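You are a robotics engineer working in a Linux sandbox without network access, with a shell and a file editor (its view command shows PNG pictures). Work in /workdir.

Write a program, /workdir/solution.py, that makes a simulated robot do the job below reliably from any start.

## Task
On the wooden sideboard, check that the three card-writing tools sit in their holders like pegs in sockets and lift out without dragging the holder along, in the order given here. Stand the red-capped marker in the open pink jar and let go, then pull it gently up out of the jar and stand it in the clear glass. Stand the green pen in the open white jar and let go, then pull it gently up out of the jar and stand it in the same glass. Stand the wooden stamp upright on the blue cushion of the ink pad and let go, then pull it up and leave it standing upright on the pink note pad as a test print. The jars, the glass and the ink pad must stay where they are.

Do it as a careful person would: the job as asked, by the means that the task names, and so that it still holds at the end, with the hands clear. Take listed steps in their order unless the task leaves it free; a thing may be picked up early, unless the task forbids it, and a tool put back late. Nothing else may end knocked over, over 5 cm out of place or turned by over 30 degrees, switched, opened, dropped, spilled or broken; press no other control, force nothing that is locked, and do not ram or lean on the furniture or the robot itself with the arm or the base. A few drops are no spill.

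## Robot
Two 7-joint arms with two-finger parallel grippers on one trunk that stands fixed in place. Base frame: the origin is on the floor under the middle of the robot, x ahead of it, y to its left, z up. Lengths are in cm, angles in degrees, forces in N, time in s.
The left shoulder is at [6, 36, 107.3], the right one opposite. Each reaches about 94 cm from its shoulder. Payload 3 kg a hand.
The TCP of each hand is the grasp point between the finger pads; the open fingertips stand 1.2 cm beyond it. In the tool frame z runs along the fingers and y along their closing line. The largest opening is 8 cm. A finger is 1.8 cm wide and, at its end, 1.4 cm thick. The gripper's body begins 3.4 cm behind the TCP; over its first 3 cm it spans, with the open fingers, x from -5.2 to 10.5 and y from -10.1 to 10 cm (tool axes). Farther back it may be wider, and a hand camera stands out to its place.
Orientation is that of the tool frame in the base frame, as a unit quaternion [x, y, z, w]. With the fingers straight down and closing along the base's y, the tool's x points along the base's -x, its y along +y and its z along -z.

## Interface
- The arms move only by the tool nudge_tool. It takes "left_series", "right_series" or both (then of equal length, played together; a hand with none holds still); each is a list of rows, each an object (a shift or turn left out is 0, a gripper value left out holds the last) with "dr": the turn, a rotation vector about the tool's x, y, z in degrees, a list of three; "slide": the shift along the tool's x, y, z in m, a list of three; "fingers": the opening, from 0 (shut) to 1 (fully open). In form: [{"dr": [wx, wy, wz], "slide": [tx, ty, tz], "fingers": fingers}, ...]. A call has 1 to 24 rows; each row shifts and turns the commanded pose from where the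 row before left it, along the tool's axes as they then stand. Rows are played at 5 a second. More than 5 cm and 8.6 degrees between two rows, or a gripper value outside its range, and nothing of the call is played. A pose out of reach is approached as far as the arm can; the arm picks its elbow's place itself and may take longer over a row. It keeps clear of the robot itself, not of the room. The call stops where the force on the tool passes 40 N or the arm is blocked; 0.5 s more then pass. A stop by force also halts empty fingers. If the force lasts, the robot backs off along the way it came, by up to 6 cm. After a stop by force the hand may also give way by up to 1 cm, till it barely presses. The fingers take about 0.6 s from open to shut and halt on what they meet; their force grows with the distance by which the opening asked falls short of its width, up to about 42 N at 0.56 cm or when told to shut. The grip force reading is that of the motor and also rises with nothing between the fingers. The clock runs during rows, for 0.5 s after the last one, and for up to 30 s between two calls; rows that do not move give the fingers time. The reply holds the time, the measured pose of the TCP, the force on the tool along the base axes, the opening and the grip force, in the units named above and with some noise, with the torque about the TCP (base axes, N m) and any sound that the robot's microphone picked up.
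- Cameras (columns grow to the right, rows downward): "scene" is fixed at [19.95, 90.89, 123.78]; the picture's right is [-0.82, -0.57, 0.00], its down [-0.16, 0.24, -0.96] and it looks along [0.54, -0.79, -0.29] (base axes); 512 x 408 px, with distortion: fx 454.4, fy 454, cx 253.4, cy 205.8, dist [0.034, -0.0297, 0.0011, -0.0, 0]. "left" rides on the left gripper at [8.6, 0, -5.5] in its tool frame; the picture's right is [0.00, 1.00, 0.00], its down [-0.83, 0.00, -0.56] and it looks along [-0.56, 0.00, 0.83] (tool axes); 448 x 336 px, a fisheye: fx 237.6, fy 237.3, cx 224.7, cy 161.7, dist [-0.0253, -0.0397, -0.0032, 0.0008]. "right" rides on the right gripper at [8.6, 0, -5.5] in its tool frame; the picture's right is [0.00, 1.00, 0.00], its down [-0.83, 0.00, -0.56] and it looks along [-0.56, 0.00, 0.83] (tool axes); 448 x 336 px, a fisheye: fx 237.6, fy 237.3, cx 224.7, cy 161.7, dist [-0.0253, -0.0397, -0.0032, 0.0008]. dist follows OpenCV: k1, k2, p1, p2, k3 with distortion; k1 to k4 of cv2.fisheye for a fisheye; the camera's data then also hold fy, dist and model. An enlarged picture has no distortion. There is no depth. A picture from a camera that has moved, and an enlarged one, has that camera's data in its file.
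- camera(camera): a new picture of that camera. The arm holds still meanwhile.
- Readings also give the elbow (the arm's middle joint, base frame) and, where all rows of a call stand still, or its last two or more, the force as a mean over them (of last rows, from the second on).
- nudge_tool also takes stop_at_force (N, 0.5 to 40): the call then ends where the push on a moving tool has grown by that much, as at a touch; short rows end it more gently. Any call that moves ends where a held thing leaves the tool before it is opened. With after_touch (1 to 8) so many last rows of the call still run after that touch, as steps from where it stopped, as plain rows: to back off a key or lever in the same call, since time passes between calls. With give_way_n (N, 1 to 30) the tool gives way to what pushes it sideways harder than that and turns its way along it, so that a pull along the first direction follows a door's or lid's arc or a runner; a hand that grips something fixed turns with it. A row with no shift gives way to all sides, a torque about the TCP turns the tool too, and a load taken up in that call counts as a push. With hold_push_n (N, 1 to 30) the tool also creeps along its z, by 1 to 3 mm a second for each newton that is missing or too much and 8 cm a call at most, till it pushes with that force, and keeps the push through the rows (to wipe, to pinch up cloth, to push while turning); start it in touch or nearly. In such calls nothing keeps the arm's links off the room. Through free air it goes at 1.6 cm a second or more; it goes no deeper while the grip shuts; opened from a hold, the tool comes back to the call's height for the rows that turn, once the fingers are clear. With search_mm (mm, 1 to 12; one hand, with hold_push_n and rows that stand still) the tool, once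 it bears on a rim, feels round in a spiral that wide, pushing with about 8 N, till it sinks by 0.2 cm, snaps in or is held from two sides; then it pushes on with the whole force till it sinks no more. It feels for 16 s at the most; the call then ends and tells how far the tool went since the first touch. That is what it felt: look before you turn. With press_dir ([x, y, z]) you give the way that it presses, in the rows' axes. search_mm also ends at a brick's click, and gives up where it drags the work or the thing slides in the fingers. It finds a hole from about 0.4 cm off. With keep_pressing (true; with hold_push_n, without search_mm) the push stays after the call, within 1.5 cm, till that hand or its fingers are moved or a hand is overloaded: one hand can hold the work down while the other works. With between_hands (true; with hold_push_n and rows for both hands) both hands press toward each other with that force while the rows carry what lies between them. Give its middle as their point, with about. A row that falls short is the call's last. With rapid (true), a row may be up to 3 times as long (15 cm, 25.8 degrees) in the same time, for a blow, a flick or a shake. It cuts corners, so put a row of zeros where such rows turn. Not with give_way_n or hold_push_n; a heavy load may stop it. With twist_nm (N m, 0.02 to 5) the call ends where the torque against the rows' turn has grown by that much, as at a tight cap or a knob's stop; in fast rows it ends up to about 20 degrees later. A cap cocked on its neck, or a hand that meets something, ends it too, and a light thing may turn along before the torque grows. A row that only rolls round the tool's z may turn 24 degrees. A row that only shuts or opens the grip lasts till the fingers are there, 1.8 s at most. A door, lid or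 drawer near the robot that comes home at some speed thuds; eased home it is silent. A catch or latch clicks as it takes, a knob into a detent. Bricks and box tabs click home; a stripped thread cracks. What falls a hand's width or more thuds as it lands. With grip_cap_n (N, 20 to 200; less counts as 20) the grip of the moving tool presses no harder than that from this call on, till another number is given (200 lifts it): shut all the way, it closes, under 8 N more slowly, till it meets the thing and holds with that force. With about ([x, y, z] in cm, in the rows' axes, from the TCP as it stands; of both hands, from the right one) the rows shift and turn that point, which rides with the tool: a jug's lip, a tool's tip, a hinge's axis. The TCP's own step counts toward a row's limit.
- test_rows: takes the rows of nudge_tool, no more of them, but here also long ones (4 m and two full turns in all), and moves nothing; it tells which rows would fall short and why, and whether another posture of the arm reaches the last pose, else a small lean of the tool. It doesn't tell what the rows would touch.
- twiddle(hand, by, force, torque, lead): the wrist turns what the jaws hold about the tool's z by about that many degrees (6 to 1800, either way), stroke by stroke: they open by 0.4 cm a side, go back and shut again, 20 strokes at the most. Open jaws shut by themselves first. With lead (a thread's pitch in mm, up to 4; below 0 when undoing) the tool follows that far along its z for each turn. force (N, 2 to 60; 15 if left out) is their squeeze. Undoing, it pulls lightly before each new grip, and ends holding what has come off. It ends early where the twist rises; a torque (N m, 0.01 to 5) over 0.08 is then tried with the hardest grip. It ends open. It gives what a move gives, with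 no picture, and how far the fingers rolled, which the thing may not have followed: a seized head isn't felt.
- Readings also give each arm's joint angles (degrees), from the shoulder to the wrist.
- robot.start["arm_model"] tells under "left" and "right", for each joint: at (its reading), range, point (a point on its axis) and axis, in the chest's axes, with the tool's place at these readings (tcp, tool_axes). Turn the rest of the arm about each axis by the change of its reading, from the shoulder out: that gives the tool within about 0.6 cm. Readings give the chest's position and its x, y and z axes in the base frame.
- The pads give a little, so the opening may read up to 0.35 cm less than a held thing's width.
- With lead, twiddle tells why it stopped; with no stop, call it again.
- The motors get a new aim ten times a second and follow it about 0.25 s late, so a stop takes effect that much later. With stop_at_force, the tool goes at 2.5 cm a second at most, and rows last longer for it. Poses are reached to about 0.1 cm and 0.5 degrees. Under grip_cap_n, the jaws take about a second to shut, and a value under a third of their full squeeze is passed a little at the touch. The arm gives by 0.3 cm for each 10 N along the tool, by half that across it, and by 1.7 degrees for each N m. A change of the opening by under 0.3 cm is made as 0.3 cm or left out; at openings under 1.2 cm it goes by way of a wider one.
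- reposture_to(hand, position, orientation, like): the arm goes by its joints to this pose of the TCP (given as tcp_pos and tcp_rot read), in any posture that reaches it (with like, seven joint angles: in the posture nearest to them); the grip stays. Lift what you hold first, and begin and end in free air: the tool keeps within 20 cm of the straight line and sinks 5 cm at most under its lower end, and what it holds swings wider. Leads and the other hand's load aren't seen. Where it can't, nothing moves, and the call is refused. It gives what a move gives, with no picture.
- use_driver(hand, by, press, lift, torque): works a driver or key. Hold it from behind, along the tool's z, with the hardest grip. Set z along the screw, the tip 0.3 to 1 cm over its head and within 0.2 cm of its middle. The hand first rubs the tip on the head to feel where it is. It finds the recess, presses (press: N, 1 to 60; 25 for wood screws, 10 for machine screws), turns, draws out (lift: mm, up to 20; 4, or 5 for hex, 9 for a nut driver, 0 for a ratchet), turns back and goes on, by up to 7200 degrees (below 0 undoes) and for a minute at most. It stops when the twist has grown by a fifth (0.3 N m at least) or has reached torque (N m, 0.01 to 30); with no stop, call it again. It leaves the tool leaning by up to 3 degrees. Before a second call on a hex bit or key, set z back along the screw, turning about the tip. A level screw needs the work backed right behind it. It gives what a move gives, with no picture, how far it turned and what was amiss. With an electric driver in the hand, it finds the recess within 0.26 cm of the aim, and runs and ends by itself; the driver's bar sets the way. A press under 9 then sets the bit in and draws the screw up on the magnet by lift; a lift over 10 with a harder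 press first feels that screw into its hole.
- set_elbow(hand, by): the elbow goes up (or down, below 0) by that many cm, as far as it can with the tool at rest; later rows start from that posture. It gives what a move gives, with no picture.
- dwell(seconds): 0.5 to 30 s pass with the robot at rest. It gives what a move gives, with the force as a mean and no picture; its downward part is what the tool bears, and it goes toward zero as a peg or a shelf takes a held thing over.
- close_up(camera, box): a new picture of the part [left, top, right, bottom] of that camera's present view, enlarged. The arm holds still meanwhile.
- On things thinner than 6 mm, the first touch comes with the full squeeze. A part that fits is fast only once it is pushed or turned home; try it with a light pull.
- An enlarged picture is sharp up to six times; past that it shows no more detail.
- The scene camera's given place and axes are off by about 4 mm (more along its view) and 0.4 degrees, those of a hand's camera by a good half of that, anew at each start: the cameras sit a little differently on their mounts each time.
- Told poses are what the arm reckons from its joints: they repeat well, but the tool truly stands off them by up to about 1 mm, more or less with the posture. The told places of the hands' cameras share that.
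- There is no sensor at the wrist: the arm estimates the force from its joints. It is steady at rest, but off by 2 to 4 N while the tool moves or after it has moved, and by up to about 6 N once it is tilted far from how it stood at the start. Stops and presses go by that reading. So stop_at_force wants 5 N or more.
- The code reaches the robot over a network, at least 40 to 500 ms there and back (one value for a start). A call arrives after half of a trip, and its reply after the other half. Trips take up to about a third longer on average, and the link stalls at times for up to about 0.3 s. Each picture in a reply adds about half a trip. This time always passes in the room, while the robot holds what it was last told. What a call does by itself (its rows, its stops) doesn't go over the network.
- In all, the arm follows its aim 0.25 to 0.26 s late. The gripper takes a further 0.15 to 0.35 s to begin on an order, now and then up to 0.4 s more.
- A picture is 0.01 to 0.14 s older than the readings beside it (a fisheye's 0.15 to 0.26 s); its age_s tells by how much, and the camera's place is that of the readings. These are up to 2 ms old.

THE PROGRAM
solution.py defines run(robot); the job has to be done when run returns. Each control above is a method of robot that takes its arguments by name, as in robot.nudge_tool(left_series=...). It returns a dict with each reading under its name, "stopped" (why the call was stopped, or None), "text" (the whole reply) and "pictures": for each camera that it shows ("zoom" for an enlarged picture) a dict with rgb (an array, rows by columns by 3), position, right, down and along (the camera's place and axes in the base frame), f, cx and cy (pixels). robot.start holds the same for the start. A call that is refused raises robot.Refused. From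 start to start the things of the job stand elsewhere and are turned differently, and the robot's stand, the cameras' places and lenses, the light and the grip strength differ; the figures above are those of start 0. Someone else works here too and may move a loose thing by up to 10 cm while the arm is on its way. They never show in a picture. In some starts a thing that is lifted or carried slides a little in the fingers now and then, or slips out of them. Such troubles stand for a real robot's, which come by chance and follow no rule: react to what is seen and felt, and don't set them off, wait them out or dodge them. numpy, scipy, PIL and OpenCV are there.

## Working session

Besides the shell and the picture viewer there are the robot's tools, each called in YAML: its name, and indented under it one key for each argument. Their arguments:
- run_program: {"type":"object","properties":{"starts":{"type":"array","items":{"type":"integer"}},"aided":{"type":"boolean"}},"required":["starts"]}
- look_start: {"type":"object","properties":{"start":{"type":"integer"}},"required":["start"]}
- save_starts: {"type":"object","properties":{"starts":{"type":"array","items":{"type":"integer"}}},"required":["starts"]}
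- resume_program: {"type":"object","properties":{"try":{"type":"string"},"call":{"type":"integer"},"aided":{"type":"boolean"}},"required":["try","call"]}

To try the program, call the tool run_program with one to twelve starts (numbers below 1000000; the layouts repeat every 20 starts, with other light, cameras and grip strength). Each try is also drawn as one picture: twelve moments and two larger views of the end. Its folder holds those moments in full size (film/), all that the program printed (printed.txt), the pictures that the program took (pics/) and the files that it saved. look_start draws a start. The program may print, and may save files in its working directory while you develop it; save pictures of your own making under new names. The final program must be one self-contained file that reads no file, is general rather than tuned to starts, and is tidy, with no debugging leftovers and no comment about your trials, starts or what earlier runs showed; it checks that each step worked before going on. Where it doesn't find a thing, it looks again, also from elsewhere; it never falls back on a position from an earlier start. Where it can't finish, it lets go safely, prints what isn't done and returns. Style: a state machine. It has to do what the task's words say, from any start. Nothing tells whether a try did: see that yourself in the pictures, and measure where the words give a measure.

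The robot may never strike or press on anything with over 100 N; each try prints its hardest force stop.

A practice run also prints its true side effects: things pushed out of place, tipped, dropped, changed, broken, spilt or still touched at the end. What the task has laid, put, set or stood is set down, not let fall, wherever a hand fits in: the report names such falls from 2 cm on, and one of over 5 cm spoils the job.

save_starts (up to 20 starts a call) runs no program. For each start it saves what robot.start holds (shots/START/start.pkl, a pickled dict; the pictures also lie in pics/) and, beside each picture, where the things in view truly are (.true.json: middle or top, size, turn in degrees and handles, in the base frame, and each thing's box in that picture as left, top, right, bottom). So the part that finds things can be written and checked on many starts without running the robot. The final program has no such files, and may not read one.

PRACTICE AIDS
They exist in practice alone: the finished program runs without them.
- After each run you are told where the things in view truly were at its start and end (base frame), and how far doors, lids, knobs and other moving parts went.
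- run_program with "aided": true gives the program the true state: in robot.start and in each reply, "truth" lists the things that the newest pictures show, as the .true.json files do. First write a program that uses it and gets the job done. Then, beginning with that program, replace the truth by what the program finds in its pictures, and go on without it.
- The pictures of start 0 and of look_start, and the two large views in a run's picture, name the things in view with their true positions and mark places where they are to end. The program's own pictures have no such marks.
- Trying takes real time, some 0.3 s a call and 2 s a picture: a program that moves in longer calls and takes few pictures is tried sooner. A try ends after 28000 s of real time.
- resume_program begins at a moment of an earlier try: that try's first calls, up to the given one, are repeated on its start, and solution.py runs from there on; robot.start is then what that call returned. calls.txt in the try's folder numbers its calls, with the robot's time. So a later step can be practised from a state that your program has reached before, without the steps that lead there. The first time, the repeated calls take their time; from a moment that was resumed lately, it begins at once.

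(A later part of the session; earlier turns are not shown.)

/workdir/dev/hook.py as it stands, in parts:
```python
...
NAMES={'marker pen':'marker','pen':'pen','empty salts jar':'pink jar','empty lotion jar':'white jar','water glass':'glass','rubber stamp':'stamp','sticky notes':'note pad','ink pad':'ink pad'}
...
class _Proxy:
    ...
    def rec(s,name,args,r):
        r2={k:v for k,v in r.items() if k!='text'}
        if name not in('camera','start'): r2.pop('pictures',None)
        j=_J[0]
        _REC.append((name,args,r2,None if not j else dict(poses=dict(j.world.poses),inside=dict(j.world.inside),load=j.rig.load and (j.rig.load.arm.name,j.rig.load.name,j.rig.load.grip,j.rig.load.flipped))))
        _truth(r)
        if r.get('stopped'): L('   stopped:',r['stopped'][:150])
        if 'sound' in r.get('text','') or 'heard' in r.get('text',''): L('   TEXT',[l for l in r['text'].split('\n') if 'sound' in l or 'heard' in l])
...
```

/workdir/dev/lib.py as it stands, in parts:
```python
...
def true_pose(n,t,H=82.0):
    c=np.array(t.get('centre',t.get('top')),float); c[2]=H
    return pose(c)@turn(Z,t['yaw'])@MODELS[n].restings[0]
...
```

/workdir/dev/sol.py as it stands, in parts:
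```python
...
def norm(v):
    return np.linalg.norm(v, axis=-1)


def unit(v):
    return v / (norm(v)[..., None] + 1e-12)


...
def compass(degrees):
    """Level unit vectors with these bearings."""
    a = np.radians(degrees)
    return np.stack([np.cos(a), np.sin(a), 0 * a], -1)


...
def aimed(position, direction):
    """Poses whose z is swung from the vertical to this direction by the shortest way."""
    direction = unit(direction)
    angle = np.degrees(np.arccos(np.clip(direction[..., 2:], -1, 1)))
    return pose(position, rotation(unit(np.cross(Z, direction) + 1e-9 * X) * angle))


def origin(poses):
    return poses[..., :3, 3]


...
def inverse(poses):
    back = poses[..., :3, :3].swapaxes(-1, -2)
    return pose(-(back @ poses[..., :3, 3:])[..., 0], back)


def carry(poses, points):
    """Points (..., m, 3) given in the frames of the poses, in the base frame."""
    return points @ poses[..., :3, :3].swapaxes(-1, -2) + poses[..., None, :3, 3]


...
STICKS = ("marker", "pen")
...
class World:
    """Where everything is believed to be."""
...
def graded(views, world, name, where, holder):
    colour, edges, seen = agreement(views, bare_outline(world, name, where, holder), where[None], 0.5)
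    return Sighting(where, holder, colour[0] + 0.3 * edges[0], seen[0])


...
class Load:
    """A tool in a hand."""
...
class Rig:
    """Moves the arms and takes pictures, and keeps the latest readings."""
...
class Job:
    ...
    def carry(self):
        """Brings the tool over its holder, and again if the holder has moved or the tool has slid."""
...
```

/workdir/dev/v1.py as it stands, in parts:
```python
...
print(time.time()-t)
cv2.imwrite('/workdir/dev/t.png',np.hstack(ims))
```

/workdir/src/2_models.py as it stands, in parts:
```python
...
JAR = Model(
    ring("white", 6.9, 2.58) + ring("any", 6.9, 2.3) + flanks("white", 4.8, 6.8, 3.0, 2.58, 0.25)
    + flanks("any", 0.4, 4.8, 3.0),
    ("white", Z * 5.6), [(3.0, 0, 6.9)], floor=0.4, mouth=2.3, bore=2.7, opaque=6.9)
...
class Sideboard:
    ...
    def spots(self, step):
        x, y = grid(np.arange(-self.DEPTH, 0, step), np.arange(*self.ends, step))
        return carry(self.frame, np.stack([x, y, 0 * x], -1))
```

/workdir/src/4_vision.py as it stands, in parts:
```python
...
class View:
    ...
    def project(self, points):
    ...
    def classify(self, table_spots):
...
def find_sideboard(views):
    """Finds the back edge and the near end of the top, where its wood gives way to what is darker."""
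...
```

```bash
cd /workdir && cat src/8_lookout.py src/9_job.py
```

```text
class Lookout:
    """Keeps the world up to date with the cameras."""

    def __init__(self, rig):
        self.rig = rig
        views = [rig.view(picture, camera) for camera, picture in rig.robot.start["pictures"].items()]
        self.world = World(find_sideboard(views))
        self.first_views = [view.classify(self.world.board.spots(2.0)) for view in views]
        self.blur = {}          # grows with how far off, and how flat, the view was that each pose comes from
        self.proof = {}         # the close views of the things whose pose is sure

    def note(self, name, sighting, blur=np.inf):
        """Takes the sighting for the thing's pose. What stands in or on it has moved along."""
        world = self.world
        shift = origin(sighting.pose) - origin(world.poses.get(name, sighting.pose))
        if norm(shift) > 1.2:
            self.proof.pop(name, None)
            for guest in world.guests(name):
                world.poses[guest] = shifted(world.poses[guest], shift)
                self.proof.pop(guest, None)
        world.poses[name], world.inside[name], self.blur[name] = sighting.pose, sighting.holder, blur

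    def forget(self, name):
        for record in (self.world.poses, self.world.inside, self.proof):
            record.pop(name, None)

    def survey(self):
        """Finds all things roughly, and the cups, which the arms have to keep clear of, exactly."""
        for name in CUPS + PADS + TOOLS:
            sighting = best_sighting(self.first_views, self.world, name)
            if sighting.score > FAINT:
                self.note(name, sighting)
        for name in CUPS:
            self.find(name)
        self.tell_jars_apart()

    def tell_jars_apart(self):
        pink, white = (redness(self.proof[jar], self.world.poses[jar]) for jar in JARS)
        if pink < white:
            for record in (self.world.poses, self.blur, self.proof):
                record[JARS[0]], record[JARS[1]] = record[JARS[1]], record[JARS[0]]

    def picture(self, camera):
        return self.rig.photo(camera).classify(self.world.board.spots(2.0))

    def past_load(self, view):
        load = self.rig.load
        return view.behind(carry_balls(self.rig.tool(load.arm), load.balls())) if load else view

    def follow(self, view, names):
        """Sharpens the poses of the things that the view shows, and notes those that were moved."""
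        world = self.world
        for name in [name for name in CUPS + PADS + TOOLS if name in names and name in world.poses]:
            where, holder = world.poses[name], world.inside[name]
            views = unhidden([self.past_load(view)], world, name)
            offset = view.eye - origin(where)
            blur = norm(offset) ** 2 / max(offset[2], 1)
            here = graded(views, world, name, where, holder)
            if here.seen < 0.6 or norm(offset) / view.picture["f"] > 0.27:
                continue
            if here.score < CLEAR or blur < self.blur[name]:
                here = refined(views, world, name, where, holder, 0.5)
            if here.score < CLEAR:
                there = best_sighting(views, world, name, origin(where))
                if there.score > max(CLEAR, here.score + 0.2):
                    self.note(name, there)
            elif blur < self.blur[name] and rests_level(world, name, where, holder):
                self.note(name, here, blur)

    def confirm(self, name, view):
        """Whether this closer view still shows the tool where it was; its pose is then corrected."""
        world = self.world
        if name in self.proof:
            where, holder, views = world.poses[name], world.inside[name], unhidden([view], world, name)
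            earlier = [] if rests_level(world, name, where, holder) else self.proof[name]
            here = refined(views + earlier, world, name, where, holder, 0.4)
            alone = graded(views, world, name, here.pose, holder)
            if alone.seen > 0.4:
                self.note(name, here, 20)
                if alone.score < FAINT or apart(here.pose, where)[1] > 10:
                    self.proof.pop(name, None)
        return name in self.proof

    def watch_load(self):
        """Makes sure that the hand still has its tool, and sees how that lies in the fingers."""
        rig, load = self.rig, self.rig.load
        view = self.picture(load.arm.name)
        if rig.opening(load.arm) < 0.9 * MODELS[load.name].radius:
            raise Setback(f"the {load.name} slipped out")
        load.grip, _ = in_hand(view, load, rig.tool(load.arm), 0.7)
        self.follow(view, self.world.poses)
        self.follow(self.picture("scene"), self.world.poses)

    def watch_holder(self, name):
        self.follow(self.picture(self.rig.load.arm.name), [name])
        self.follow(self.picture("scene"), [name])

    def look_at(self, point, name, slant, nearest, earlier):
        """A picture of this point from a good side, away from the earlier views."""
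        rig, world = self.rig, self.world
        arms = sorted(rig.arms, key=lambda arm: norm(arm.shoulder - point) - 14 * (arm is rig.active))
        skip = [name, world.inside.get(name)] + world.guests(name)
        for arm in [rig.load.arm] if rig.load else arms:
            rig.take_turn(arm, world)
            postures = viewpoints(arm, world, point, skip, rig.joints(arm), rig.load_balls(arm), rig.rival(arm),
                                  slant, nearest, [view.eye for view in earlier])
            if postures:
                rig.travel(arm, world, postures)
                view = self.picture(arm.name)
                self.follow(view, set(world.poses) - {name})
                return self.past_load(view)
        raise Setback(f"no camera can be brought near the {name}")

    def measure(self, name):
        """Looks at the thing from close by till its pose is sure. False if it isn't about there."""
        world, views, misses = self.world, [], 0
        while len(views) < 4 and misses < 2:
            where = world.poses[name]
            standing_up = world.inside[name] in CUPS
            point = origin(where) + 3 * Z * (standing_up or name in CUPS + ("stamp",))
            slant = 50 if standing_up else 38 if name in CUPS + ("stamp",) else 15
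            views.append(self.look_at(point, name, slant, 24, views))
            latest = unhidden(views[-2:], world, name)
            sighting = best_sighting(latest, world, name, origin(world.poses[name]))
            if sighting.score < FAINT:
                misses += 1
                continue
            self.note(name, sighting)
            enough = len(views) > 1 or rests_level(world, name, sighting.pose, sighting.holder)
            if enough and sighting.score > CLEAR - 0.06 * (len(views) - 1) and apart(sighting.pose, where)[0] < 6:
                self.note(name, refined(latest, world, name, sighting.pose, sighting.holder, 0.3), 34)
                self.proof[name] = latest
                return True
        return False

    def find(self, name):
        """Makes sure of the thing's pose. Where it isn't at its last place, looks all over the sideboard."""
        world, decoys = self.world, []
        if name in world.poses and self.measure(name):
            return
        last = origin(world.poses.get(name, world.board.frame))
        stations = carry(world.board.frame, np.array(
            [[-22, y, 0] for y in np.arange(world.board.ends[1] - 14, -50, -26)]))
        views = []
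        for station in 2 * sorted(stations, key=lambda station: norm(station - last)):
            self.forget(name)
            views.append(self.look_at(station, name, 20, 40, views[-len(stations):][:1] * (len(views) >= len(stations))))
            sighting = best_sighting([views[-1], self.past_load(self.picture("scene"))], world, name, avoid=decoys)
            if sighting.score > FAINT:
                self.note(name, sighting)
                if self.measure(name):
                    return
                decoys.append(origin(sighting.pose))
        self.forget(name)
        raise Missing(name)


# ----------------------------------------------------------------------------------- the job

STEPS = (("marker", "pink jar"), ("marker", "glass"), ("pen", "white jar"), ("pen", "glass"),
         ("stamp", "ink pad"), ("stamp", "note pad"))
HOMES = dict(STEPS)      # where each tool ends
PATIENCE = 30            # how often one step may be begun or planned anew
TOUCH = 5.0              # N: the push that tells that a tool has come down,
GENTLE = 7.0             # and the most that the hand may meet on its way in or out


class State(enum.Enum):
    """Each state is handled by the method of Job with its name, which returns the next state."""
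    SURVEY = "survey"
    CHOOSE = "choose"
    APPROACH = "approach"
    GRASP = "grasp"
    LIFT = "lift"
    CARRY = "carry"
    SET_DOWN = "set_down"
    LET_GO = "let_go"
    CHECK = "check"
    RECOVER = "recover"
    REVIEW = "review"
    FINISH = "finish"
    DONE = "done"


class Job:
    def __init__(self, robot):
        self.rig = Rig(robot)
        self.lookout = Lookout(self.rig)
        self.world = self.lookout.world
        self.done, self.given_up = set(), set()
        self.effort = collections.Counter()
        self.step = STEPS[0]
        self.reviewed = False
        self.pick = self.place = self.seats = None
        self.failed_picks = []

    def run(self):
        state = State.SURVEY
        while state is not State.DONE:
            try:
                state = getattr(self, state.value)()
            except Setback as setback:
                print(f"{state.value}: {setback}")
                state = self.after(state, setback)

    def after(self, state, setback):
        self.effort[self.step] += 3
        if isinstance(setback, Missing):
            self.given_up |= {tool for tool, holder in STEPS if setback.name in (tool, holder)}
        if state is State.FINISH or self.effort[self.step] > 2 * PATIENCE:
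            return State.DONE if state is State.FINISH else State.FINISH
        return State.RECOVER

    def open_steps(self):
        return [step for step in STEPS if step not in self.done]

    def seats_in(self, tool, holder):
        return cup_seats(self.world, self.rig.arms, tool, holder) if holder in CUPS else pad_seats(self.world, holder)

    def holding(self):
        load = self.rig.load
        return self.rig.opening(load.arm) > 0.9 * MODELS[load.name].radius

    def survey(self):
        self.lookout.survey()
        return State.CHOOSE

    def choose(self):
        """Takes the next open step, looks at its holder and its tool, and plans the pick."""
        rig, world = self.rig, self.world
        if self.effort[self.step] > PATIENCE:
            self.given_up.add(self.step[0])
        steps = [step for step in self.open_steps() if step[0] not in self.given_up]
        if not steps:
            return State.FINISH if self.reviewed else State.REVIEW
        if self.step != steps[0]:
            self.step, self.failed_picks = steps[0], []
            self.lookout.proof.pop(self.step[1], None)
        self.effort[self.step] += 1
        tool, holder = self.step
        for name in (holder, tool):
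            if name not in self.lookout.proof:
                self.lookout.find(name)

        def extra_cost(pick):
            failures = sum(apart(pick.track[0], failed)[1] < 20 for failed in self.failed_picks)
            return 0.5 * (pick.arm is not rig.active) + 1.5 * failures

        self.pick, cost = best_pick(rig.arms, world, tool, self.seats_in(tool, holder), extra_cost)
        if cost > 8:      # rather put it down somewhere better first
            detour, detour_cost = best_pick(rig.arms, world, tool, spare_seats(world, rig.arms, tool, holder), extra_cost)
            if self.pick is None:
                self.pick = detour
        if self.pick is None:
            raise Setback(f"there is no way to take the {tool}")
        return State.APPROACH

    def approach(self):
        """Brings the open hand before the tool and takes a last look."""
        rig, world, pick, tool = self.rig, self.world, self.pick, self.step[0]
        rig.take_turn(pick.arm, world)
        rig.set_fingers(pick.arm, pick.opening)
        planned = world.poses[tool]
        rig.travel(pick.arm, world, [pick.joints[1]])
        view = self.lookout.picture(pick.arm.name)
        self.lookout.follow(view, set(world.poses) - {tool})
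        if not self.lookout.confirm(tool, view):
            print(f"The {tool} isn't where it was.")
            return State.CHOOSE
        correction = world.poses[tool] @ inverse(planned)
        pick.track = correction @ pick.track
        pick.track[0] = shifted(pick.track[0], Z * world.sunk(pick.track[0], pick.opening))
        if world.hand_gap(pick.track[[0, 2]], pick.opening, [tool]).min() < TIGHTEST / 2:
            return State.CHOOSE
        return State.GRASP

    def grasp(self):
        rig, pick, tool = self.rig, self.pick, self.step[0]
        self.failed_picks.append(pick.track[0])
        rig.reach(pick.arm, pick.track[1:3], 1.0, GENTLE)
        if rig.glide(pick.arm, pick.track[:1], 0.3, GENTLE):
            if apart(rig.tool(pick.arm), pick.track[0])[0] > 0.4:
                raise Setback(f"the hand met something on its way to the {tool}")
            rig.glide(pick.arm, [shifted(rig.tool(pick.arm), SKIM * Z)])
        rig.set_fingers(pick.arm, 0, 6)
        if not 0.9 < rig.opening(pick.arm) / MODELS[tool].radius < 3.2:
            raise Setback(f"the fingers closed to {rig.opening(pick.arm):.1f} cm, which isn't the {tool}")
        rig.load = Load(pick.arm, tool, pick.grip, pick.flipped)
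        self.lookout.forget(tool)
        return State.LIFT

    def lift(self):
        """Pulls the tool gently up into free air."""
        self.rig.reach(self.pick.arm, self.pick.track[3:], 0.5, GENTLE)
        self.failed_picks.pop()
        self.lookout.watch_load()
        return State.CARRY

    def carry(self):
        """Brings the tool over its holder, and again if the holder has moved or the tool has slid."""
        rig, world, load = self.rig, self.world, self.rig.load
        tool, holder = self.step
        self.effort[self.step] += 1
        self.place = None
        if self.effort[self.step] <= PATIENCE and tool not in self.given_up:
            if holder not in self.lookout.proof:
                self.lookout.find(holder)
            self.seats = self.seats_in(tool, holder)
            self.place = best_place(load.arm, world, tool, load.grip, self.seats)
        if self.place is None:
            self.seats = spare_seats(world, rig.arms, tool, holder)
            self.place = best_place(load.arm, world, tool, load.grip, self.seats)
        if self.place is None:
            raise Setback(f"there is no place for the {tool}")
        rig.travel(load.arm, world, [self.place.joints])
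        grip, base = load.grip, origin(world.poses[holder])
        self.lookout.watch_load()
        if holder not in self.lookout.proof or apart(inverse(load.grip), inverse(grip))[0] > 1.0:
            return State.CARRY
        shift = origin(world.poses[holder]) - base
        self.place.seat, self.place.hover = shifted(self.place.seat, shift), shifted(self.place.hover, shift)
        return State.SET_DOWN

    def set_down(self):
        """Lowers the tool till it bears on the floor of its holder."""
        rig, load, place = self.rig, self.rig.load, self.place
        tool, holder = self.step
        seat, hover = place.seat @ load.grip, place.hover @ load.grip
        down = unit(origin(seat) - origin(hover))
        rig.reach(load.arm, [hover], 1.0, GENTLE)
        touched = rig.glide(load.arm, [shifted(seat, -0.8 * down)], 0.5, GENTLE)
        touched = touched or rig.glide(load.arm, [shifted(seat, 1.2 * down)], 0.1, TOUCH)
        short = (origin(seat) - origin(rig.tool(load.arm))) @ down
        if not self.holding():
            raise Setback(f"the {tool} slipped out")
        self.lookout.watch_holder(self.seats.holder)
        if not touched or short > 0.9 or holder not in self.lookout.proof:
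            self.lookout.proof.pop(holder, None)
            rig.reach(load.arm, [hover], 0.5, GENTLE)
            raise Setback(f"the {tool} didn't come to rest where it should ({short:.1f} cm short, touch: {bool(touched)})")
        rig.glide(load.arm, [shifted(rig.tool(load.arm), -0.1 * down)])
        return State.LET_GO

    def let_go(self):
        rig, load = self.rig, self.rig.load
        hand = rig.tool(load.arm)
        rig.set_fingers(load.arm, opening_for(load.name), 8)
        rig.load = None
        self.lookout.note(load.name, Sighting(load.pose(hand), self.seats.holder))
        rig.reach(load.arm, [backed_off(load.arm, hand, distance) for distance in (3, STAND_OFF)], 0.6, GENTLE)
        return State.CHECK

    def check(self):
        """The step is done if the tool is seen to stand in its holder by itself."""
        tool, holder = self.step
        self.lookout.find(tool)
        if self.world.inside[tool] == holder:
            self.done.add(self.step)
            print(f"The {tool} stands {'in' if holder in CUPS else 'on'} the {holder}.")
        return State.CHOOSE

    def recover(self):
        """Gets the hand into free air after a setback, and has things looked at anew."""
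        rig, load, arm = self.rig, self.rig.load, self.rig.active
        for name in self.step:
            self.lookout.proof.pop(name, None)
        if arm is None:
            return State.SURVEY
        hand = rig.tool(arm)
        if load and self.holding():
            lowest = (carry_balls(hand, load.balls())[:, 2] - self.world.board.height).min()
            rig.glide(arm, [eased(arm, shifted(hand, Z * max(12 - lowest, 0.5)), 12 - lowest)], 0.5, 2 * GENTLE)
            self.lookout.watch_load()
            return State.CARRY
        if load:
            rig.load = None
            under = origin(load.pose(hand)) * [1, 1, 0] + Z * self.world.board.height
            self.lookout.note(load.name, Sighting(pose(under) @ MODELS[load.name].restings[0]))
        if rig.opening(arm) < opening_for(self.step[0]) - 1.5:
            rig.set_fingers(arm, opening_for(self.step[0]) - 1.2)
        if self.world.hand_gap(hand, rig.opening(arm)) < 3:
            rig.glide(arm, [backed_off(arm, hand, STAND_OFF)], 0.6, 2 * GENTLE)
        return State.CHOOSE

    def review(self):
        """Looks once more that the tools put away earlier are still in their places."""
        self.reviewed = True
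        for tool in STICKS:
            if (tool, HOMES[tool]) in self.done:
                self.lookout.find(tool)
                if self.world.inside[tool] != HOMES[tool]:
                    self.done.remove((tool, HOMES[tool]))
        return State.CHOOSE

    def finish(self):
        for tool, holder in self.open_steps():
            print(f"Not done: the {tool} into or onto the {holder}.")
        for arm in self.rig.arms:
            self.rig.park(arm, self.world)
        return State.DONE


def run(robot):
    Job(robot).run()
```

```bash
cd /workdir && cat dev/hook.py dev/lib.py dev/truth.py dev/lg dev/mk.sh dev/tile.py; ls runs shots | head -100
```

```text
# ======================= development hook (aided runs) =======================
import pickle, time, traceback
NAMES={'marker pen':'marker','pen':'pen','empty salts jar':'pink jar','empty lotion jar':'white jar','water glass':'glass','rubber stamp':'stamp','sticky notes':'note pad','ink pad':'ink pad'}
_LOG=open('log.txt','w'); _REC=[]; _T={}; _J=[None]
def L(*a):
    j=_J[0]; print('%6.1f c%-3d'%(j.rig.readings['clock'] if j else 0,len(_REC)-1),*a,file=_LOG,flush=True)
def _truth(r):
    for t in r.get('truth') or []:
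        n=NAMES.get(t['name'])
        if n and (n!='ink pad' or 'top' in t):
            old=_T.get(n); _T[n]=t
            j=_J[0]
            if old and j and not (j.rig.load and j.rig.load.name==n):
                d=norm(_c(old)-_c(t))
                if d>0.25: L('   TRUTH',n,'moved %.1f'%d,_c(old),'->',_c(t),'yaw',old['yaw'],t['yaw'],'tilt',t.get('tilt'))
def _c(t): return np.array(t.get('centre',t.get('top')),float)
def _err(n,P):
    t=_T.get(n)
    if not t: return ''
    c=origin(P) if n!='stamp' else carry(P,np.array([[0,0,3.85]]))[0]
    e=c-_c(t)
    if n not in TOOLS: e[2]=0
    s='err %s'%np.round(e,1)
    if n in STICKS: s+=' yaw %d/%d slope %d/%d'%(bearing_of(axis_of(P)),t['yaw'],np.degrees(np.arcsin(axis_of(P)[2])),t['tilt'])
    elif n not in CUPS:
        sym={'stamp':180,'note pad':90}.get(n,360); s+=' dyaw %d'%((bearing_of(P[:3,0])-t['yaw']+sym/2)%sym-sym/2)
        if n=='stamp': s+=' tilt %d/%d'%(np.degrees(np.arccos(min(1,axis_of(P)[2]))),t['tilt'])
    return s
class _Proxy:
    def __init__(s,robot):
        s.robot=robot; s.start=robot.start; s.Refused=robot.Refused; s.rec('start',{},robot.start)
    def rec(s,name,args,r):
        r2={k:v for k,v in r.items() if k!='text'}
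        if name not in('camera','start'): r2.pop('pictures',None)
        j=_J[0]
        _REC.append((name,args,r2,None if not j else dict(poses=dict(j.world.poses),inside=dict(j.world.inside),load=j.rig.load and (j.rig.load.arm.name,j.rig.load.name,j.rig.load.grip,j.rig.load.flipped))))
        _truth(r)
        if r.get('stopped'): L('   stopped:',r['stopped'][:150])
        if 'sound' in r.get('text','') or 'heard' in r.get('text',''): L('   TEXT',[l for l in r['text'].split('\n') if 'sound' in l or 'heard' in l])
    def __getattr__(s,name):
        def f(**a):
            r=getattr(s.robot,name)(**a); s.rec(name,a,r); return r
        return f
def _wrap(cls,name,after=None,before=None):
    f=getattr(cls,name)
    def g(self,*a,**k):
        if before: before(self,*a,**k)
        r=f(self,*a,**k)
        if after: after(self,r,*a,**k)
        return r
    setattr(cls,name,g)
def _gd(g):
    f=g[:3,:3].T@-Z
    return 's%.1f b%d'%(g[2,3],round(np.degrees(np.arctan2(f[0],f[2]))))
for _s in State:
    if _s is not State.DONE: _wrap(Job,_s.value,before=lambda j,_s=_s:L(_s.name,j.step,'cpu %.0f'%time.process_time()))
_wrap(Job,'after',before=lambda j,st,sb:L('!!! SETBACK',st.name,sb))
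_wrap(Job,'choose',after=lambda j,r:r is State.APPROACH and L('   pick',j.pick.arm.name,_gd(j.pick.grip),'cost %.1f open %.1f flip %d'%(j.pick.cost,j.pick.opening,j.pick.flipped)))
_wrap(Job,'grasp',after=lambda j,r:L('   width',j.rig.opening(j.pick.arm),'plan',_err(j.step[0],j.rig.load.pose(j.rig.tool(j.pick.arm)))))
_wrap(Job,'carry',after=lambda j,r:L('   place %.1f'%j.place.cost,j.seats.holder,r.name))
_wrap(Job,'set_down',after=lambda j,r:L('   seated',_err(j.step[0],j.rig.load.pose(j.rig.tool(j.pick.arm))),'vs seat',np.round(origin(j.rig.tool(j.pick.arm))-origin(j.place.seat@j.rig.load.grip),1),_T.get(j.step[0],{}).get('foot_top_z')))
_wrap(Lookout,'note',before=lambda l,n,s,blur=np.inf:L('     note',n,'in',s.holder,'score %.2f seen %.1f blur %.0f'%(s.score,s.seen,blur),_err(n,s.pose)))
_wrap(Lookout,'measure',after=lambda l,r,n:L('    measured',n,r))
_wrap(Lookout,'tell_jars_apart',before=lambda l:L('    redness',[round(float(redness(l.proof[j],l.world.poses[j])),2) for j in JARS]))
_in_hand=in_hand
def in_hand(view,load,hand,slack):
    g,sc=_in_hand(view,load,hand,slack)
    L('    in hand w',_J[0].rig.opening(load.arm),'before',_err(load.name,load.pose(hand)),'| after',_err(load.name,Load(load.arm,load.name,g,load.flipped).pose(hand)),'score %.2f'%sc,_gd(g))
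    return g,sc
def run(robot):
    t=time.time()
    try:
        j=Job(_Proxy(robot)); _J[0]=j; j.run()
    except Exception:
        L(traceback.format_exc()); raise
    finally:
        L('END real %.0f cpu %.0f'%(time.time()-t,time.process_time())); pickle.dump(_REC,open('rec.pkl','wb'))
import glob,sys,types
sys.path.insert(0,'/workdir/dev')
def source(): return ''.join(open(f).read() for f in sorted(glob.glob('/workdir/src/*.py')))
open('/workdir/dev/sol.py','w').write(source())
from sol import *
import truth, pickle, time
def tool_of(r,h): return pose(r[h+'_tcp_pos'],Rotation.from_quat(r[h+'_tcp_rot']).as_matrix())
def robot_balls(st,r=None):
    r=r or st
    return np.vstack([b for h in ('left','right') for b in (Arm(h,st).balls(np.array(r[h+'_joint angles'])),carry_balls(tool_of(r,h),hand_balls(r[h+'_grip_width'])))])
def true_pose(n,t,H=82.0):
    c=np.array(t.get('centre',t.get('top')),float); c[2]=H
    return pose(c)@turn(Z,t['yaw'])@MODELS[n].restings[0]
def true_world(s):
    st,T=truth.load(s)
    b=find_sideboard([View(p,robot_balls(st)) for p in st['pictures'].values()])
    w=World(b,{n:true_pose(n,T[n]) for n in MODELS})
    return st,w,[Arm(h,st) for h in ('left','right')]
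def describe(g):
    f=g[:3,:3].T@-Z
    return 's%.1f b%d'%(g[2,3],round(np.degrees(np.arctan2(f[0],f[2]))))
def rest_of(w,n,h,seat):
    cup=MODELS[h]; base=origin(w.poses[h]); d=unit(axis_of(seat)*[1,1,0]); r=MODELS[n].radius
    return standing(n,base-(cup.bore-r)*d+Z*(cup.floor+.2),base+(cup.mouth-r)*d+Z*cup.top)
def plan_all(w,arms):
    out=''
    for n,h in (('marker','pink jar'),('marker','glass'),('pen','white jar'),('pen','glass'),('stamp','ink pad'),('stamp','note pad')):
        for k in range(3):
            t=time.time()
            seats=cup_seats(w,arms,n,h) if h in CUPS else pad_seats(w,h)
            p,c=best_pick(arms,w,n,seats,lambda p:0)
            if p is None or (c>7 and k==0 and w.inside.get(n) is None):
                s2=spare_seats(w,arms,n,h); p2,c2=best_pick(arms,w,n,s2,lambda p:0)
                if p2 is not None:
                    pl=best_place(p2.arm,w,n,p2.grip,s2); w.poses[n]=pl.seat; w.inside.pop(n,None)
                    out+=' |STAGE(%.1f) %s %s %.1f'%(c,p2.arm.name[0],describe(p2.grip),c2); continue
                if p is None: return out+' |FAIL '+n+' '+h
            pl=best_place(p.arm,w,n,p.grip,seats)
            out+=' |%s %s %.1f+%.1f %.0fs'%(p.arm.name[0],describe(p.grip),p.cost,pl.cost,time.time()-t)
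            w.poses[n]=rest_of(w,n,h,pl.seat) if h in CUPS else pl.seat; w.inside[n]=h
            break
        else: return out+' |FAIL '+n+' '+h
    return out
import json,pickle,numpy as np
NAMES={'marker pen':'marker','pen':'pen','empty salts jar':'pink jar','empty lotion jar':'white jar','water glass':'glass','rubber stamp':'stamp','sticky notes':'note pad','ink pad':'ink pad'}
def load(s):
    st=pickle.load(open(f'/workdir/shots/{s}/start.pkl','rb')); T={}
    for c in ('scene','left','right'):
        for t in json.load(open(f'/workdir/shots/{s}/pics/000_{c}.true.json'))['things']:
            if t['name'] in NAMES:
                n=NAMES[t['name']]
                if n=='ink pad' and 'top' not in t: n='pad whole'
                T[n]=t
    return st,T
#!/bin/sh
# lg run from_call to_call
awk -v a=$2 -v b=$3 '{c=substr($2,2)+0; if(c>=a&&c<=b) print}' /workdir/runs/$1/log.txt | sed 's/stopped in row/row/; s/; the commanded.*//; s/ in None//; s/  */ /g' | cut -c1-${4:-175}
#!/bin/sh
cd /workdir; cat src/*.py > dev/sol.py; if [ "$1" = final ]; then cp dev/sol.py solution.py; else cat dev/sol.py dev/hook.py > solution.py; fi; python3 -c "import ast;ast.parse(open('solution.py').read())"; wc -l solution.py
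import cv2,numpy as np,sys
# usage: tile.py out cols size files...
out,cols,size=sys.argv[1],int(sys.argv[2]),int(sys.argv[3])
ims=[]
for f in sys.argv[4:]:
    i=cv2.imread(f); k=size/max(i.shape[:2]); i=cv2.resize(i,None,fx=k,fy=k,interpolation=cv2.INTER_AREA if k<1 else cv2.INTER_CUBIC)
    cv2.putText(i,f.split('/')[-1][:-4],(3,12),0,0.4,(0,255,0),1); ims.append(i)
h=max(i.shape[0] for i in ims); w=max(i.shape[1] for i in ims)
ims=[np.pad(i,((0,h-i.shape[0]),(0,w-i.shape[1]),(0,0))) for i in ims]
while len(ims)%cols: ims.append(np.zeros_like(ims[0]))
cv2.imwrite(out,np.vstack([np.hstack(ims[i:i+cols]) for i in range(0,len(ims),cols)]))
runs:
002_start0
003_start0
006_start0
007_start0
008_start1
008_start2
008_start3
008_start4
008_start5
008_start6

shots:
0
1
10
11
12
13
14
15
16
17
18
19
2
20
21
22
23
24
25
26
27
28
29
3
30
31
32
33
34
35
36
37
38
39
4
40
41
42
43
44
45
46
47
48
49
5
50
51
52
53
54
55
56
57
58
59
6
7
8
9
```

```bash
cd /workdir && dev/lg 008_start3 0 14; echo; dev/lg 008_start5 0 14; cat > dev/rec.py <<'EOF'
from lib import *
def load_rec(run): return pickle.load(open(f'/workdir/runs/{run}/rec.pkl','rb'))
class Replay:
    def __init__(s,run):
        s.rec=load_rec(run); s.start=s.rec[0][2]
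        class R: pass
        r=R(); r.start=s.start; r.Refused=Exception
        s.rig=Rig(r)
        s.board=find_sideboard([s.rig.view(p,c) for c,p in s.start['pictures'].items()])
    def at(s,k):
        for i in range(k+1): s.rig.readings.update(s.rec[i][2])
    def view(s,k):
        s.at(k); name,a,r,b=s.rec[k]; c=a['camera']
        return s.rig.view(r['pictures'][c],c).classify(s.board.spots(2.0))
    def world(s,k):
        b=s.rec[k][3]; return World(s.board,dict(b['poses']),dict(b['inside']))
    def load(s,k):
        l=s.rec[k][3]['load']
        return l and Load([a for a in s.rig.arms if a.name==l[0]][0],*l[1:])
    def truth(s,k):
        T={}
        for i in range(k+1):
            for t in s.rec[i][2].get('truth') or []:
                n=truth.NAMES.get(t['name'])
                if n and (n!='ink pad' or 'top' in t): T[n]=t
        return T
    def cams(s,hand=True): return [k for k,x in enumerate(s.rec) if x[0]=='camera' and (x[1]['camera']!='scene')==hand]
def full_pose(n,t,H=82.0):
    if n in STICKS:
        d=compass(t['yaw'])*np.cos(np.radians(t['tilt']))+Z*np.sin(np.radians(t['tilt']))
        return aimed(np.array(t['centre'],float),d)
    return true_pose(n,t,H)
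def outline_px(view,outline,P):
    poses=P[None]
    point, normal = outline[:, :3], outline[:, 3:6]
    side, face, far, low, depth = (outline[:, i, None] for i in range(6, 11))
    eye = carry(inverse(poses), view.eye[None]); facing = unit(eye * [1, 1, 0]); across = np.cross(Z, facing)
    front = np.sign(((eye - point) * normal).sum(-1, keepdims=True))
    point = point + side * across + (face - front * far) * facing - front * low * Z
    return view.project(carry(poses,point))[0]
def crop(view,centre,half,items,size=400,img=None):
    c=view.project(np.array(centre,float)); k=size/(2*half)
    M=np.array([[k,0,size/2-k*c[0]],[0,k,size/2-k*c[1]]])
    im=cv2.warpAffine(np.ascontiguousarray((view.rgb if img is None else img).astype(np.uint8)[...,::-1]),M,(size,size),flags=cv2.INTER_CUBIC)
    for outline,P,col in items:
        for p in outline_px(view,outline,P):
            q=M@np.r_[p,1]; cv2.circle(im,(int(round(q[0])),int(round(q[1]))),1,col,-1)
    return im
def sheet(ims,cols,out):
    while len(ims)%cols: ims.append(np.zeros_like(ims[0]))
    cv2.imwrite(out,np.vstack([np.hstack(ims[i:i+cols]) for i in range(0,len(ims),cols)]))
EOF
cat > dev/j1.py <<'EOF'
from rec import *
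ims=[]
for run,k,n in (('008_start3',6,'pink jar'),('008_start5',7,'white jar')):
    R=Replay(run); v=R.view(k); T=R.truth(k); w=R.world(k+1)
    P=true_pose(n,T[n]); E=R.world(k+2).poses[n]
    print(n,origin(P),origin(E),v.eye, graded([v],w,n,P,None).score, graded([v],w,n,E,None).score)
    c=origin(P)+3*Z
    ims+=[crop(v,c,90,[]),crop(v,c,90,[(JAR.outline,P,(0,255,0)),(JAR.outline,E,(0,0,255))]),crop(v,c,90,[],img=np.repeat(v.maps[v.rows:2*v.rows,:,None]*255,3,2))]
sheet(ims,3,'/workdir/dev/t.png')
EOF
cd dev && OMP_NUM_THREADS=1 python3 j1.py
```

```text
 0.0 c0 SURVEY ('marker', 'pink jar') cpu 2
 0.0 c0 note pink jar score 0.90 seen 2.9 blur inf err [-0.1 -0.2 0. ]
 0.0 c0 note white jar score 0.83 seen 3.0 blur inf err [-0. -0.1 0. ]
 0.0 c0 note glass score 1.00 seen 3.0 blur inf err [-0.1 -0.3 0. ]
 0.0 c0 note ink pad score 0.70 seen 2.0 blur inf err [ 0.4 -0.4 0. ] dyaw 0
 0.0 c0 note note pad score 1.14 seen 3.0 blur inf err [-0. -0.3 0. ] dyaw 0
 0.0 c0 note marker score 1.16 seen 3.0 blur inf err [-0.3 -0.3 0. ] yaw 104/105 slope 0/0
 0.0 c0 note pen score 0.96 seen 3.0 blur inf err [-0. -0.2 0. ] yaw -131/-131 slope 0/0
 0.0 c0 note stamp score 0.88 seen 3.0 blur inf err [-0.2 -0.3 0. ] dyaw -1 tilt 0/0
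 23.1 c6 note glass score 0.99 seen 0.8 blur 36 err [-0.4 -0. 0. ]
 23.1 c6 note ink pad score 0.75 seen 0.9 blur 67 err [0. 0.4 0. ] dyaw -1
 23.1 c6 note note pad score 1.25 seen 1.0 blur 42 err [-0.1 -0.4 0. ] dyaw 0
 23.1 c6 note marker score 1.18 seen 0.8 blur 20 err [-0.1 -0.1 0. ] yaw 103/105 slope 0/0
 23.1 c6 note pink jar score 0.82 seen 1.0 blur inf err [-2. 0.7 0. ]
 23.1 c6 note pink jar score 0.83 seen 1.0 blur 34 err [-2. 0.7 0. ]
 23.1 c6 measured pink jar True
 26.1 c8 note glass score 1.15 seen 1.0 blur 35 err [-0.2 0.2 0. ]
 26.1 c8 note white jar score 0.89 seen 1.0 blur inf err [ 0. -0. 0.]
 26.1 c8 note white jar score 0.89 seen 1.0 blur 34 err [ 0. -0. 0.]
 26.1 c8 measured white jar True
 28.8 c10 note glass score 1.05 seen 1.0 blur inf err [-0.1 0.3 0. ]
 28.8 c10 note glass score 0.96 seen 1.0 blur 34 err [ 0.7 -0.2 0. ]
 28.8 c10 measured glass True
 28.8 c10 redness [0.03, -0.01]
 28.8 c10 CHOOSE ('marker', 'pink jar') cpu 17
 31.7 c12 note marker score 1.20 seen 1.0 blur inf err [-0.3 0. 0. ] yaw 105/105 slope 0/0
 31.7 c12 note marker score 1.19 seen 1.0 blur 34 err [-0.4 0. 0. ] yaw 105/105 slope 0/0
 31.7 c12 measured marker True
 31.7 c12 pick left s4.7 b45 cost 1.2 open 5.0 flip 0
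 31.7 c12 APPROACH ('marker', 'pink jar') cpu 18

 0.0 c0 SURVEY ('marker', 'pink jar') cpu 1
 0.0 c0 note pink jar score 0.80 seen 1.2 blur inf err [0.2 1.5 0. ]
 0.0 c0 note white jar score 0.61 seen 3.0 blur inf err [-0.1 0. 0. ]
 0.0 c0 note glass score 0.71 seen 3.0 blur inf err [ 0.4 -0.1 0. ]
 0.0 c0 note ink pad score 0.62 seen 3.0 blur inf err [0.1 0.7 0. ] dyaw 0
 0.0 c0 note note pad score 1.02 seen 3.0 blur inf err [-0.1 0. 0. ] dyaw 0
 0.0 c0 note marker score 0.84 seen 3.0 blur inf err [-0.3 0.1 0. ] yaw 106/107 slope 0/0
 0.0 c0 note pen score 0.72 seen 3.0 blur inf err [-0. 0.2 0. ] yaw -74/-74 slope 0/0
 0.0 c0 note stamp score 0.66 seen 3.0 blur inf err [-0. 0.1 0. ] dyaw -1 tilt 0/0
 20.5 c5 note ink pad score 1.08 seen 0.7 blur 26 err [0.2 0. 0. ] dyaw 1
 20.5 c5 note pink jar score 0.89 seen 1.0 blur inf err [-0.1 0.2 0. ]
 20.5 c5 note pink jar score 0.89 seen 1.0 blur 34 err [-0.1 0.2 0. ]
 20.5 c5 measured pink jar True
 23.6 c7 note glass score 1.00 seen 0.7 blur 40 err [0.3 0.7 0. ]
 23.6 c7 note note pad score 1.12 seen 0.8 blur 52 err [-0.5 -0.4 0. ] dyaw 0
 23.6 c7 note marker score 1.21 seen 0.9 blur 27 err [-0.2 0.2 0. ] yaw 105/107 slope 0/0
 23.6 c7 note stamp score 0.68 seen 0.7 blur 82 err [-0.4 -0.1 0. ] dyaw -8 tilt 0/0
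 23.6 c7 note white jar score 0.77 seen 1.0 blur inf err [-2.3 0.9 0. ]
 23.6 c7 note white jar score 0.77 seen 1.0 blur 34 err [-2.3 0.8 0. ]
 23.6 c7 measured white jar True
 26.3 c9 note glass score 0.80 seen 1.0 blur inf err [ 1.1 -0.1 0. ]
 26.3 c9 note glass score 0.65 seen 1.0 blur 34 err [ 0.8 -0.1 0. ]
 26.3 c9 measured glass True
 26.3 c9 redness [0.25, 0.21]
 26.3 c9 CHOOSE ('marker', 'pink jar') cpu 15
 29.1 c11 note note pad score 1.25 seen 1.0 blur 38 err [-0.2 -0.3 0. ] dyaw 0
 29.1 c11 note pen score 1.21 seen 1.0 blur 24 err [-0. 0.3 0. ] yaw -74/-74 slope 0/0
 29.1 c11 note stamp score 0.77 seen 1.0 blur 65 err [-0.2 -0.3 0. ] dyaw 0 tilt 0/0
 29.1 c11 note marker score 1.20 seen 1.0 blur inf err [-0.2 -0.1 0. ] yaw 106/107 slope 0/0
 29.1 c11 note marker score 1.20 seen 1.0 blur 34 err [-0.3 -0.1 0. ] yaw 106/107 slope 0/0
 29.1 c11 measured marker True
 29.1 c11 pick left s4.7 b52 cost 0.7 open 5.0 flip 0
 29.1 c11 APPROACH ('marker', 'pink jar') cpu 16
 34.1 c14 note white jar score 0.68 seen 1.0 blur 29 err [-1.7 -0.4 0. ]
 34.1 c14 note marker score 1.21 seen 1.0 blur 20 err [-0. -0.3 0. ] yaw 106/107 slope 0/0
 34.1 c14 GRASP ('marker', 'pink jar') cpu 16
pink jar [76.3 14.  82. ] [74.27604257 14.69504925 82.        ] [ 60.41044628  19.76933301 102.06013564] 0.8418145863515026 0.8277426715513099
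white jar [79.6 20.3 82. ] [77.32525258 21.14997343 82.        ] [ 68.29581383  24.31143822 105.38247411] 0.7480044288801351 0.767890294577456
```

View /workdir/dev/t.png

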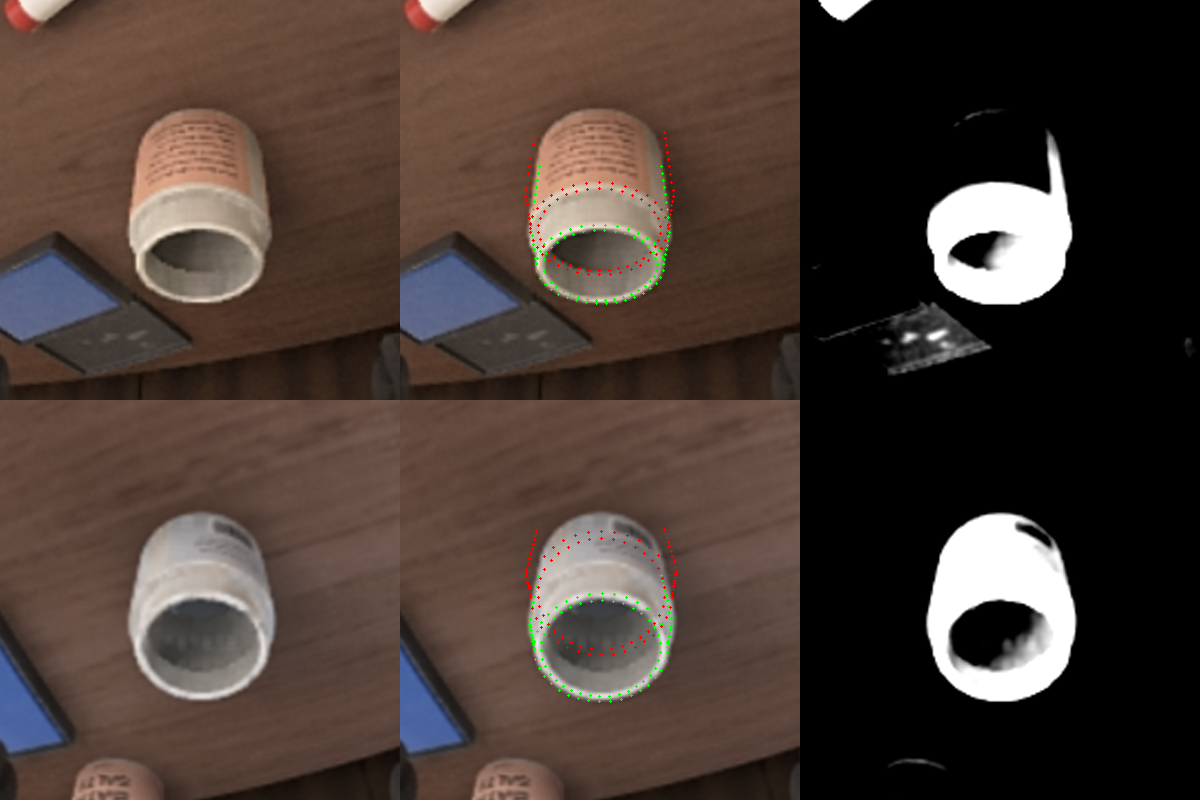

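```bash
cd /workdir/dev && cat > mkset.py <<'EOF'
# collects hand-camera views with truth from all recorded runs
from rec import *
import os,glob
out=[]
for d in sorted(glob.glob('/workdir/runs/*/rec.pkl')):
    run=d.split('/')[-2]
    if run<'007': continue
    R=Replay(run)
    for k in R.cams(True)+R.cams(False):
        R.at(k); name,a,r,b=R.rec[k]; c=a['camera']
        now={truth.NAMES.get(t['name']) for t in r.get('truth') or []}
        out.append((run,k,c,now))
pickle.dump(out,open('index.pkl','wb')); print(len(out))
EOF
OMP_NUM_THREADS=1 python3 mkset.py; cat > j2.py <<'EOF'
from rec import *
n=sys.argv[1]
ims=[]
for run in ('008_start1','008_start2','008_start3','008_start4','008_start5','008_start6'):
    R=Replay(run); got=0
    for k in R.cams():
        T=R.truth(k); P=true_pose(n,T[n]); R.at(k)
        r=R.rec[k][2]; c=R.rec[k][1]['camera']; v=R.rig.view(r['pictures'][c],c)
        px=v.project(origin(P)+4*Z)
        if norm(v.eye-origin(P))<33 and 60<px[0]<390 and 50<px[1]<280 and got<4:
            got+=1; im=crop(v,origin(P)+4.5*Z,85,[],size=280); cv2.putText(im,f'{run[-1]} c{k}',(3,12),0,.4,(0,255,0)); ims.append(im)
sheet(ims,6,'/workdir/dev/t.png')
EOF
OMP_NUM_THREADS=1 python3 j2.py glass
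```

```text
634
```

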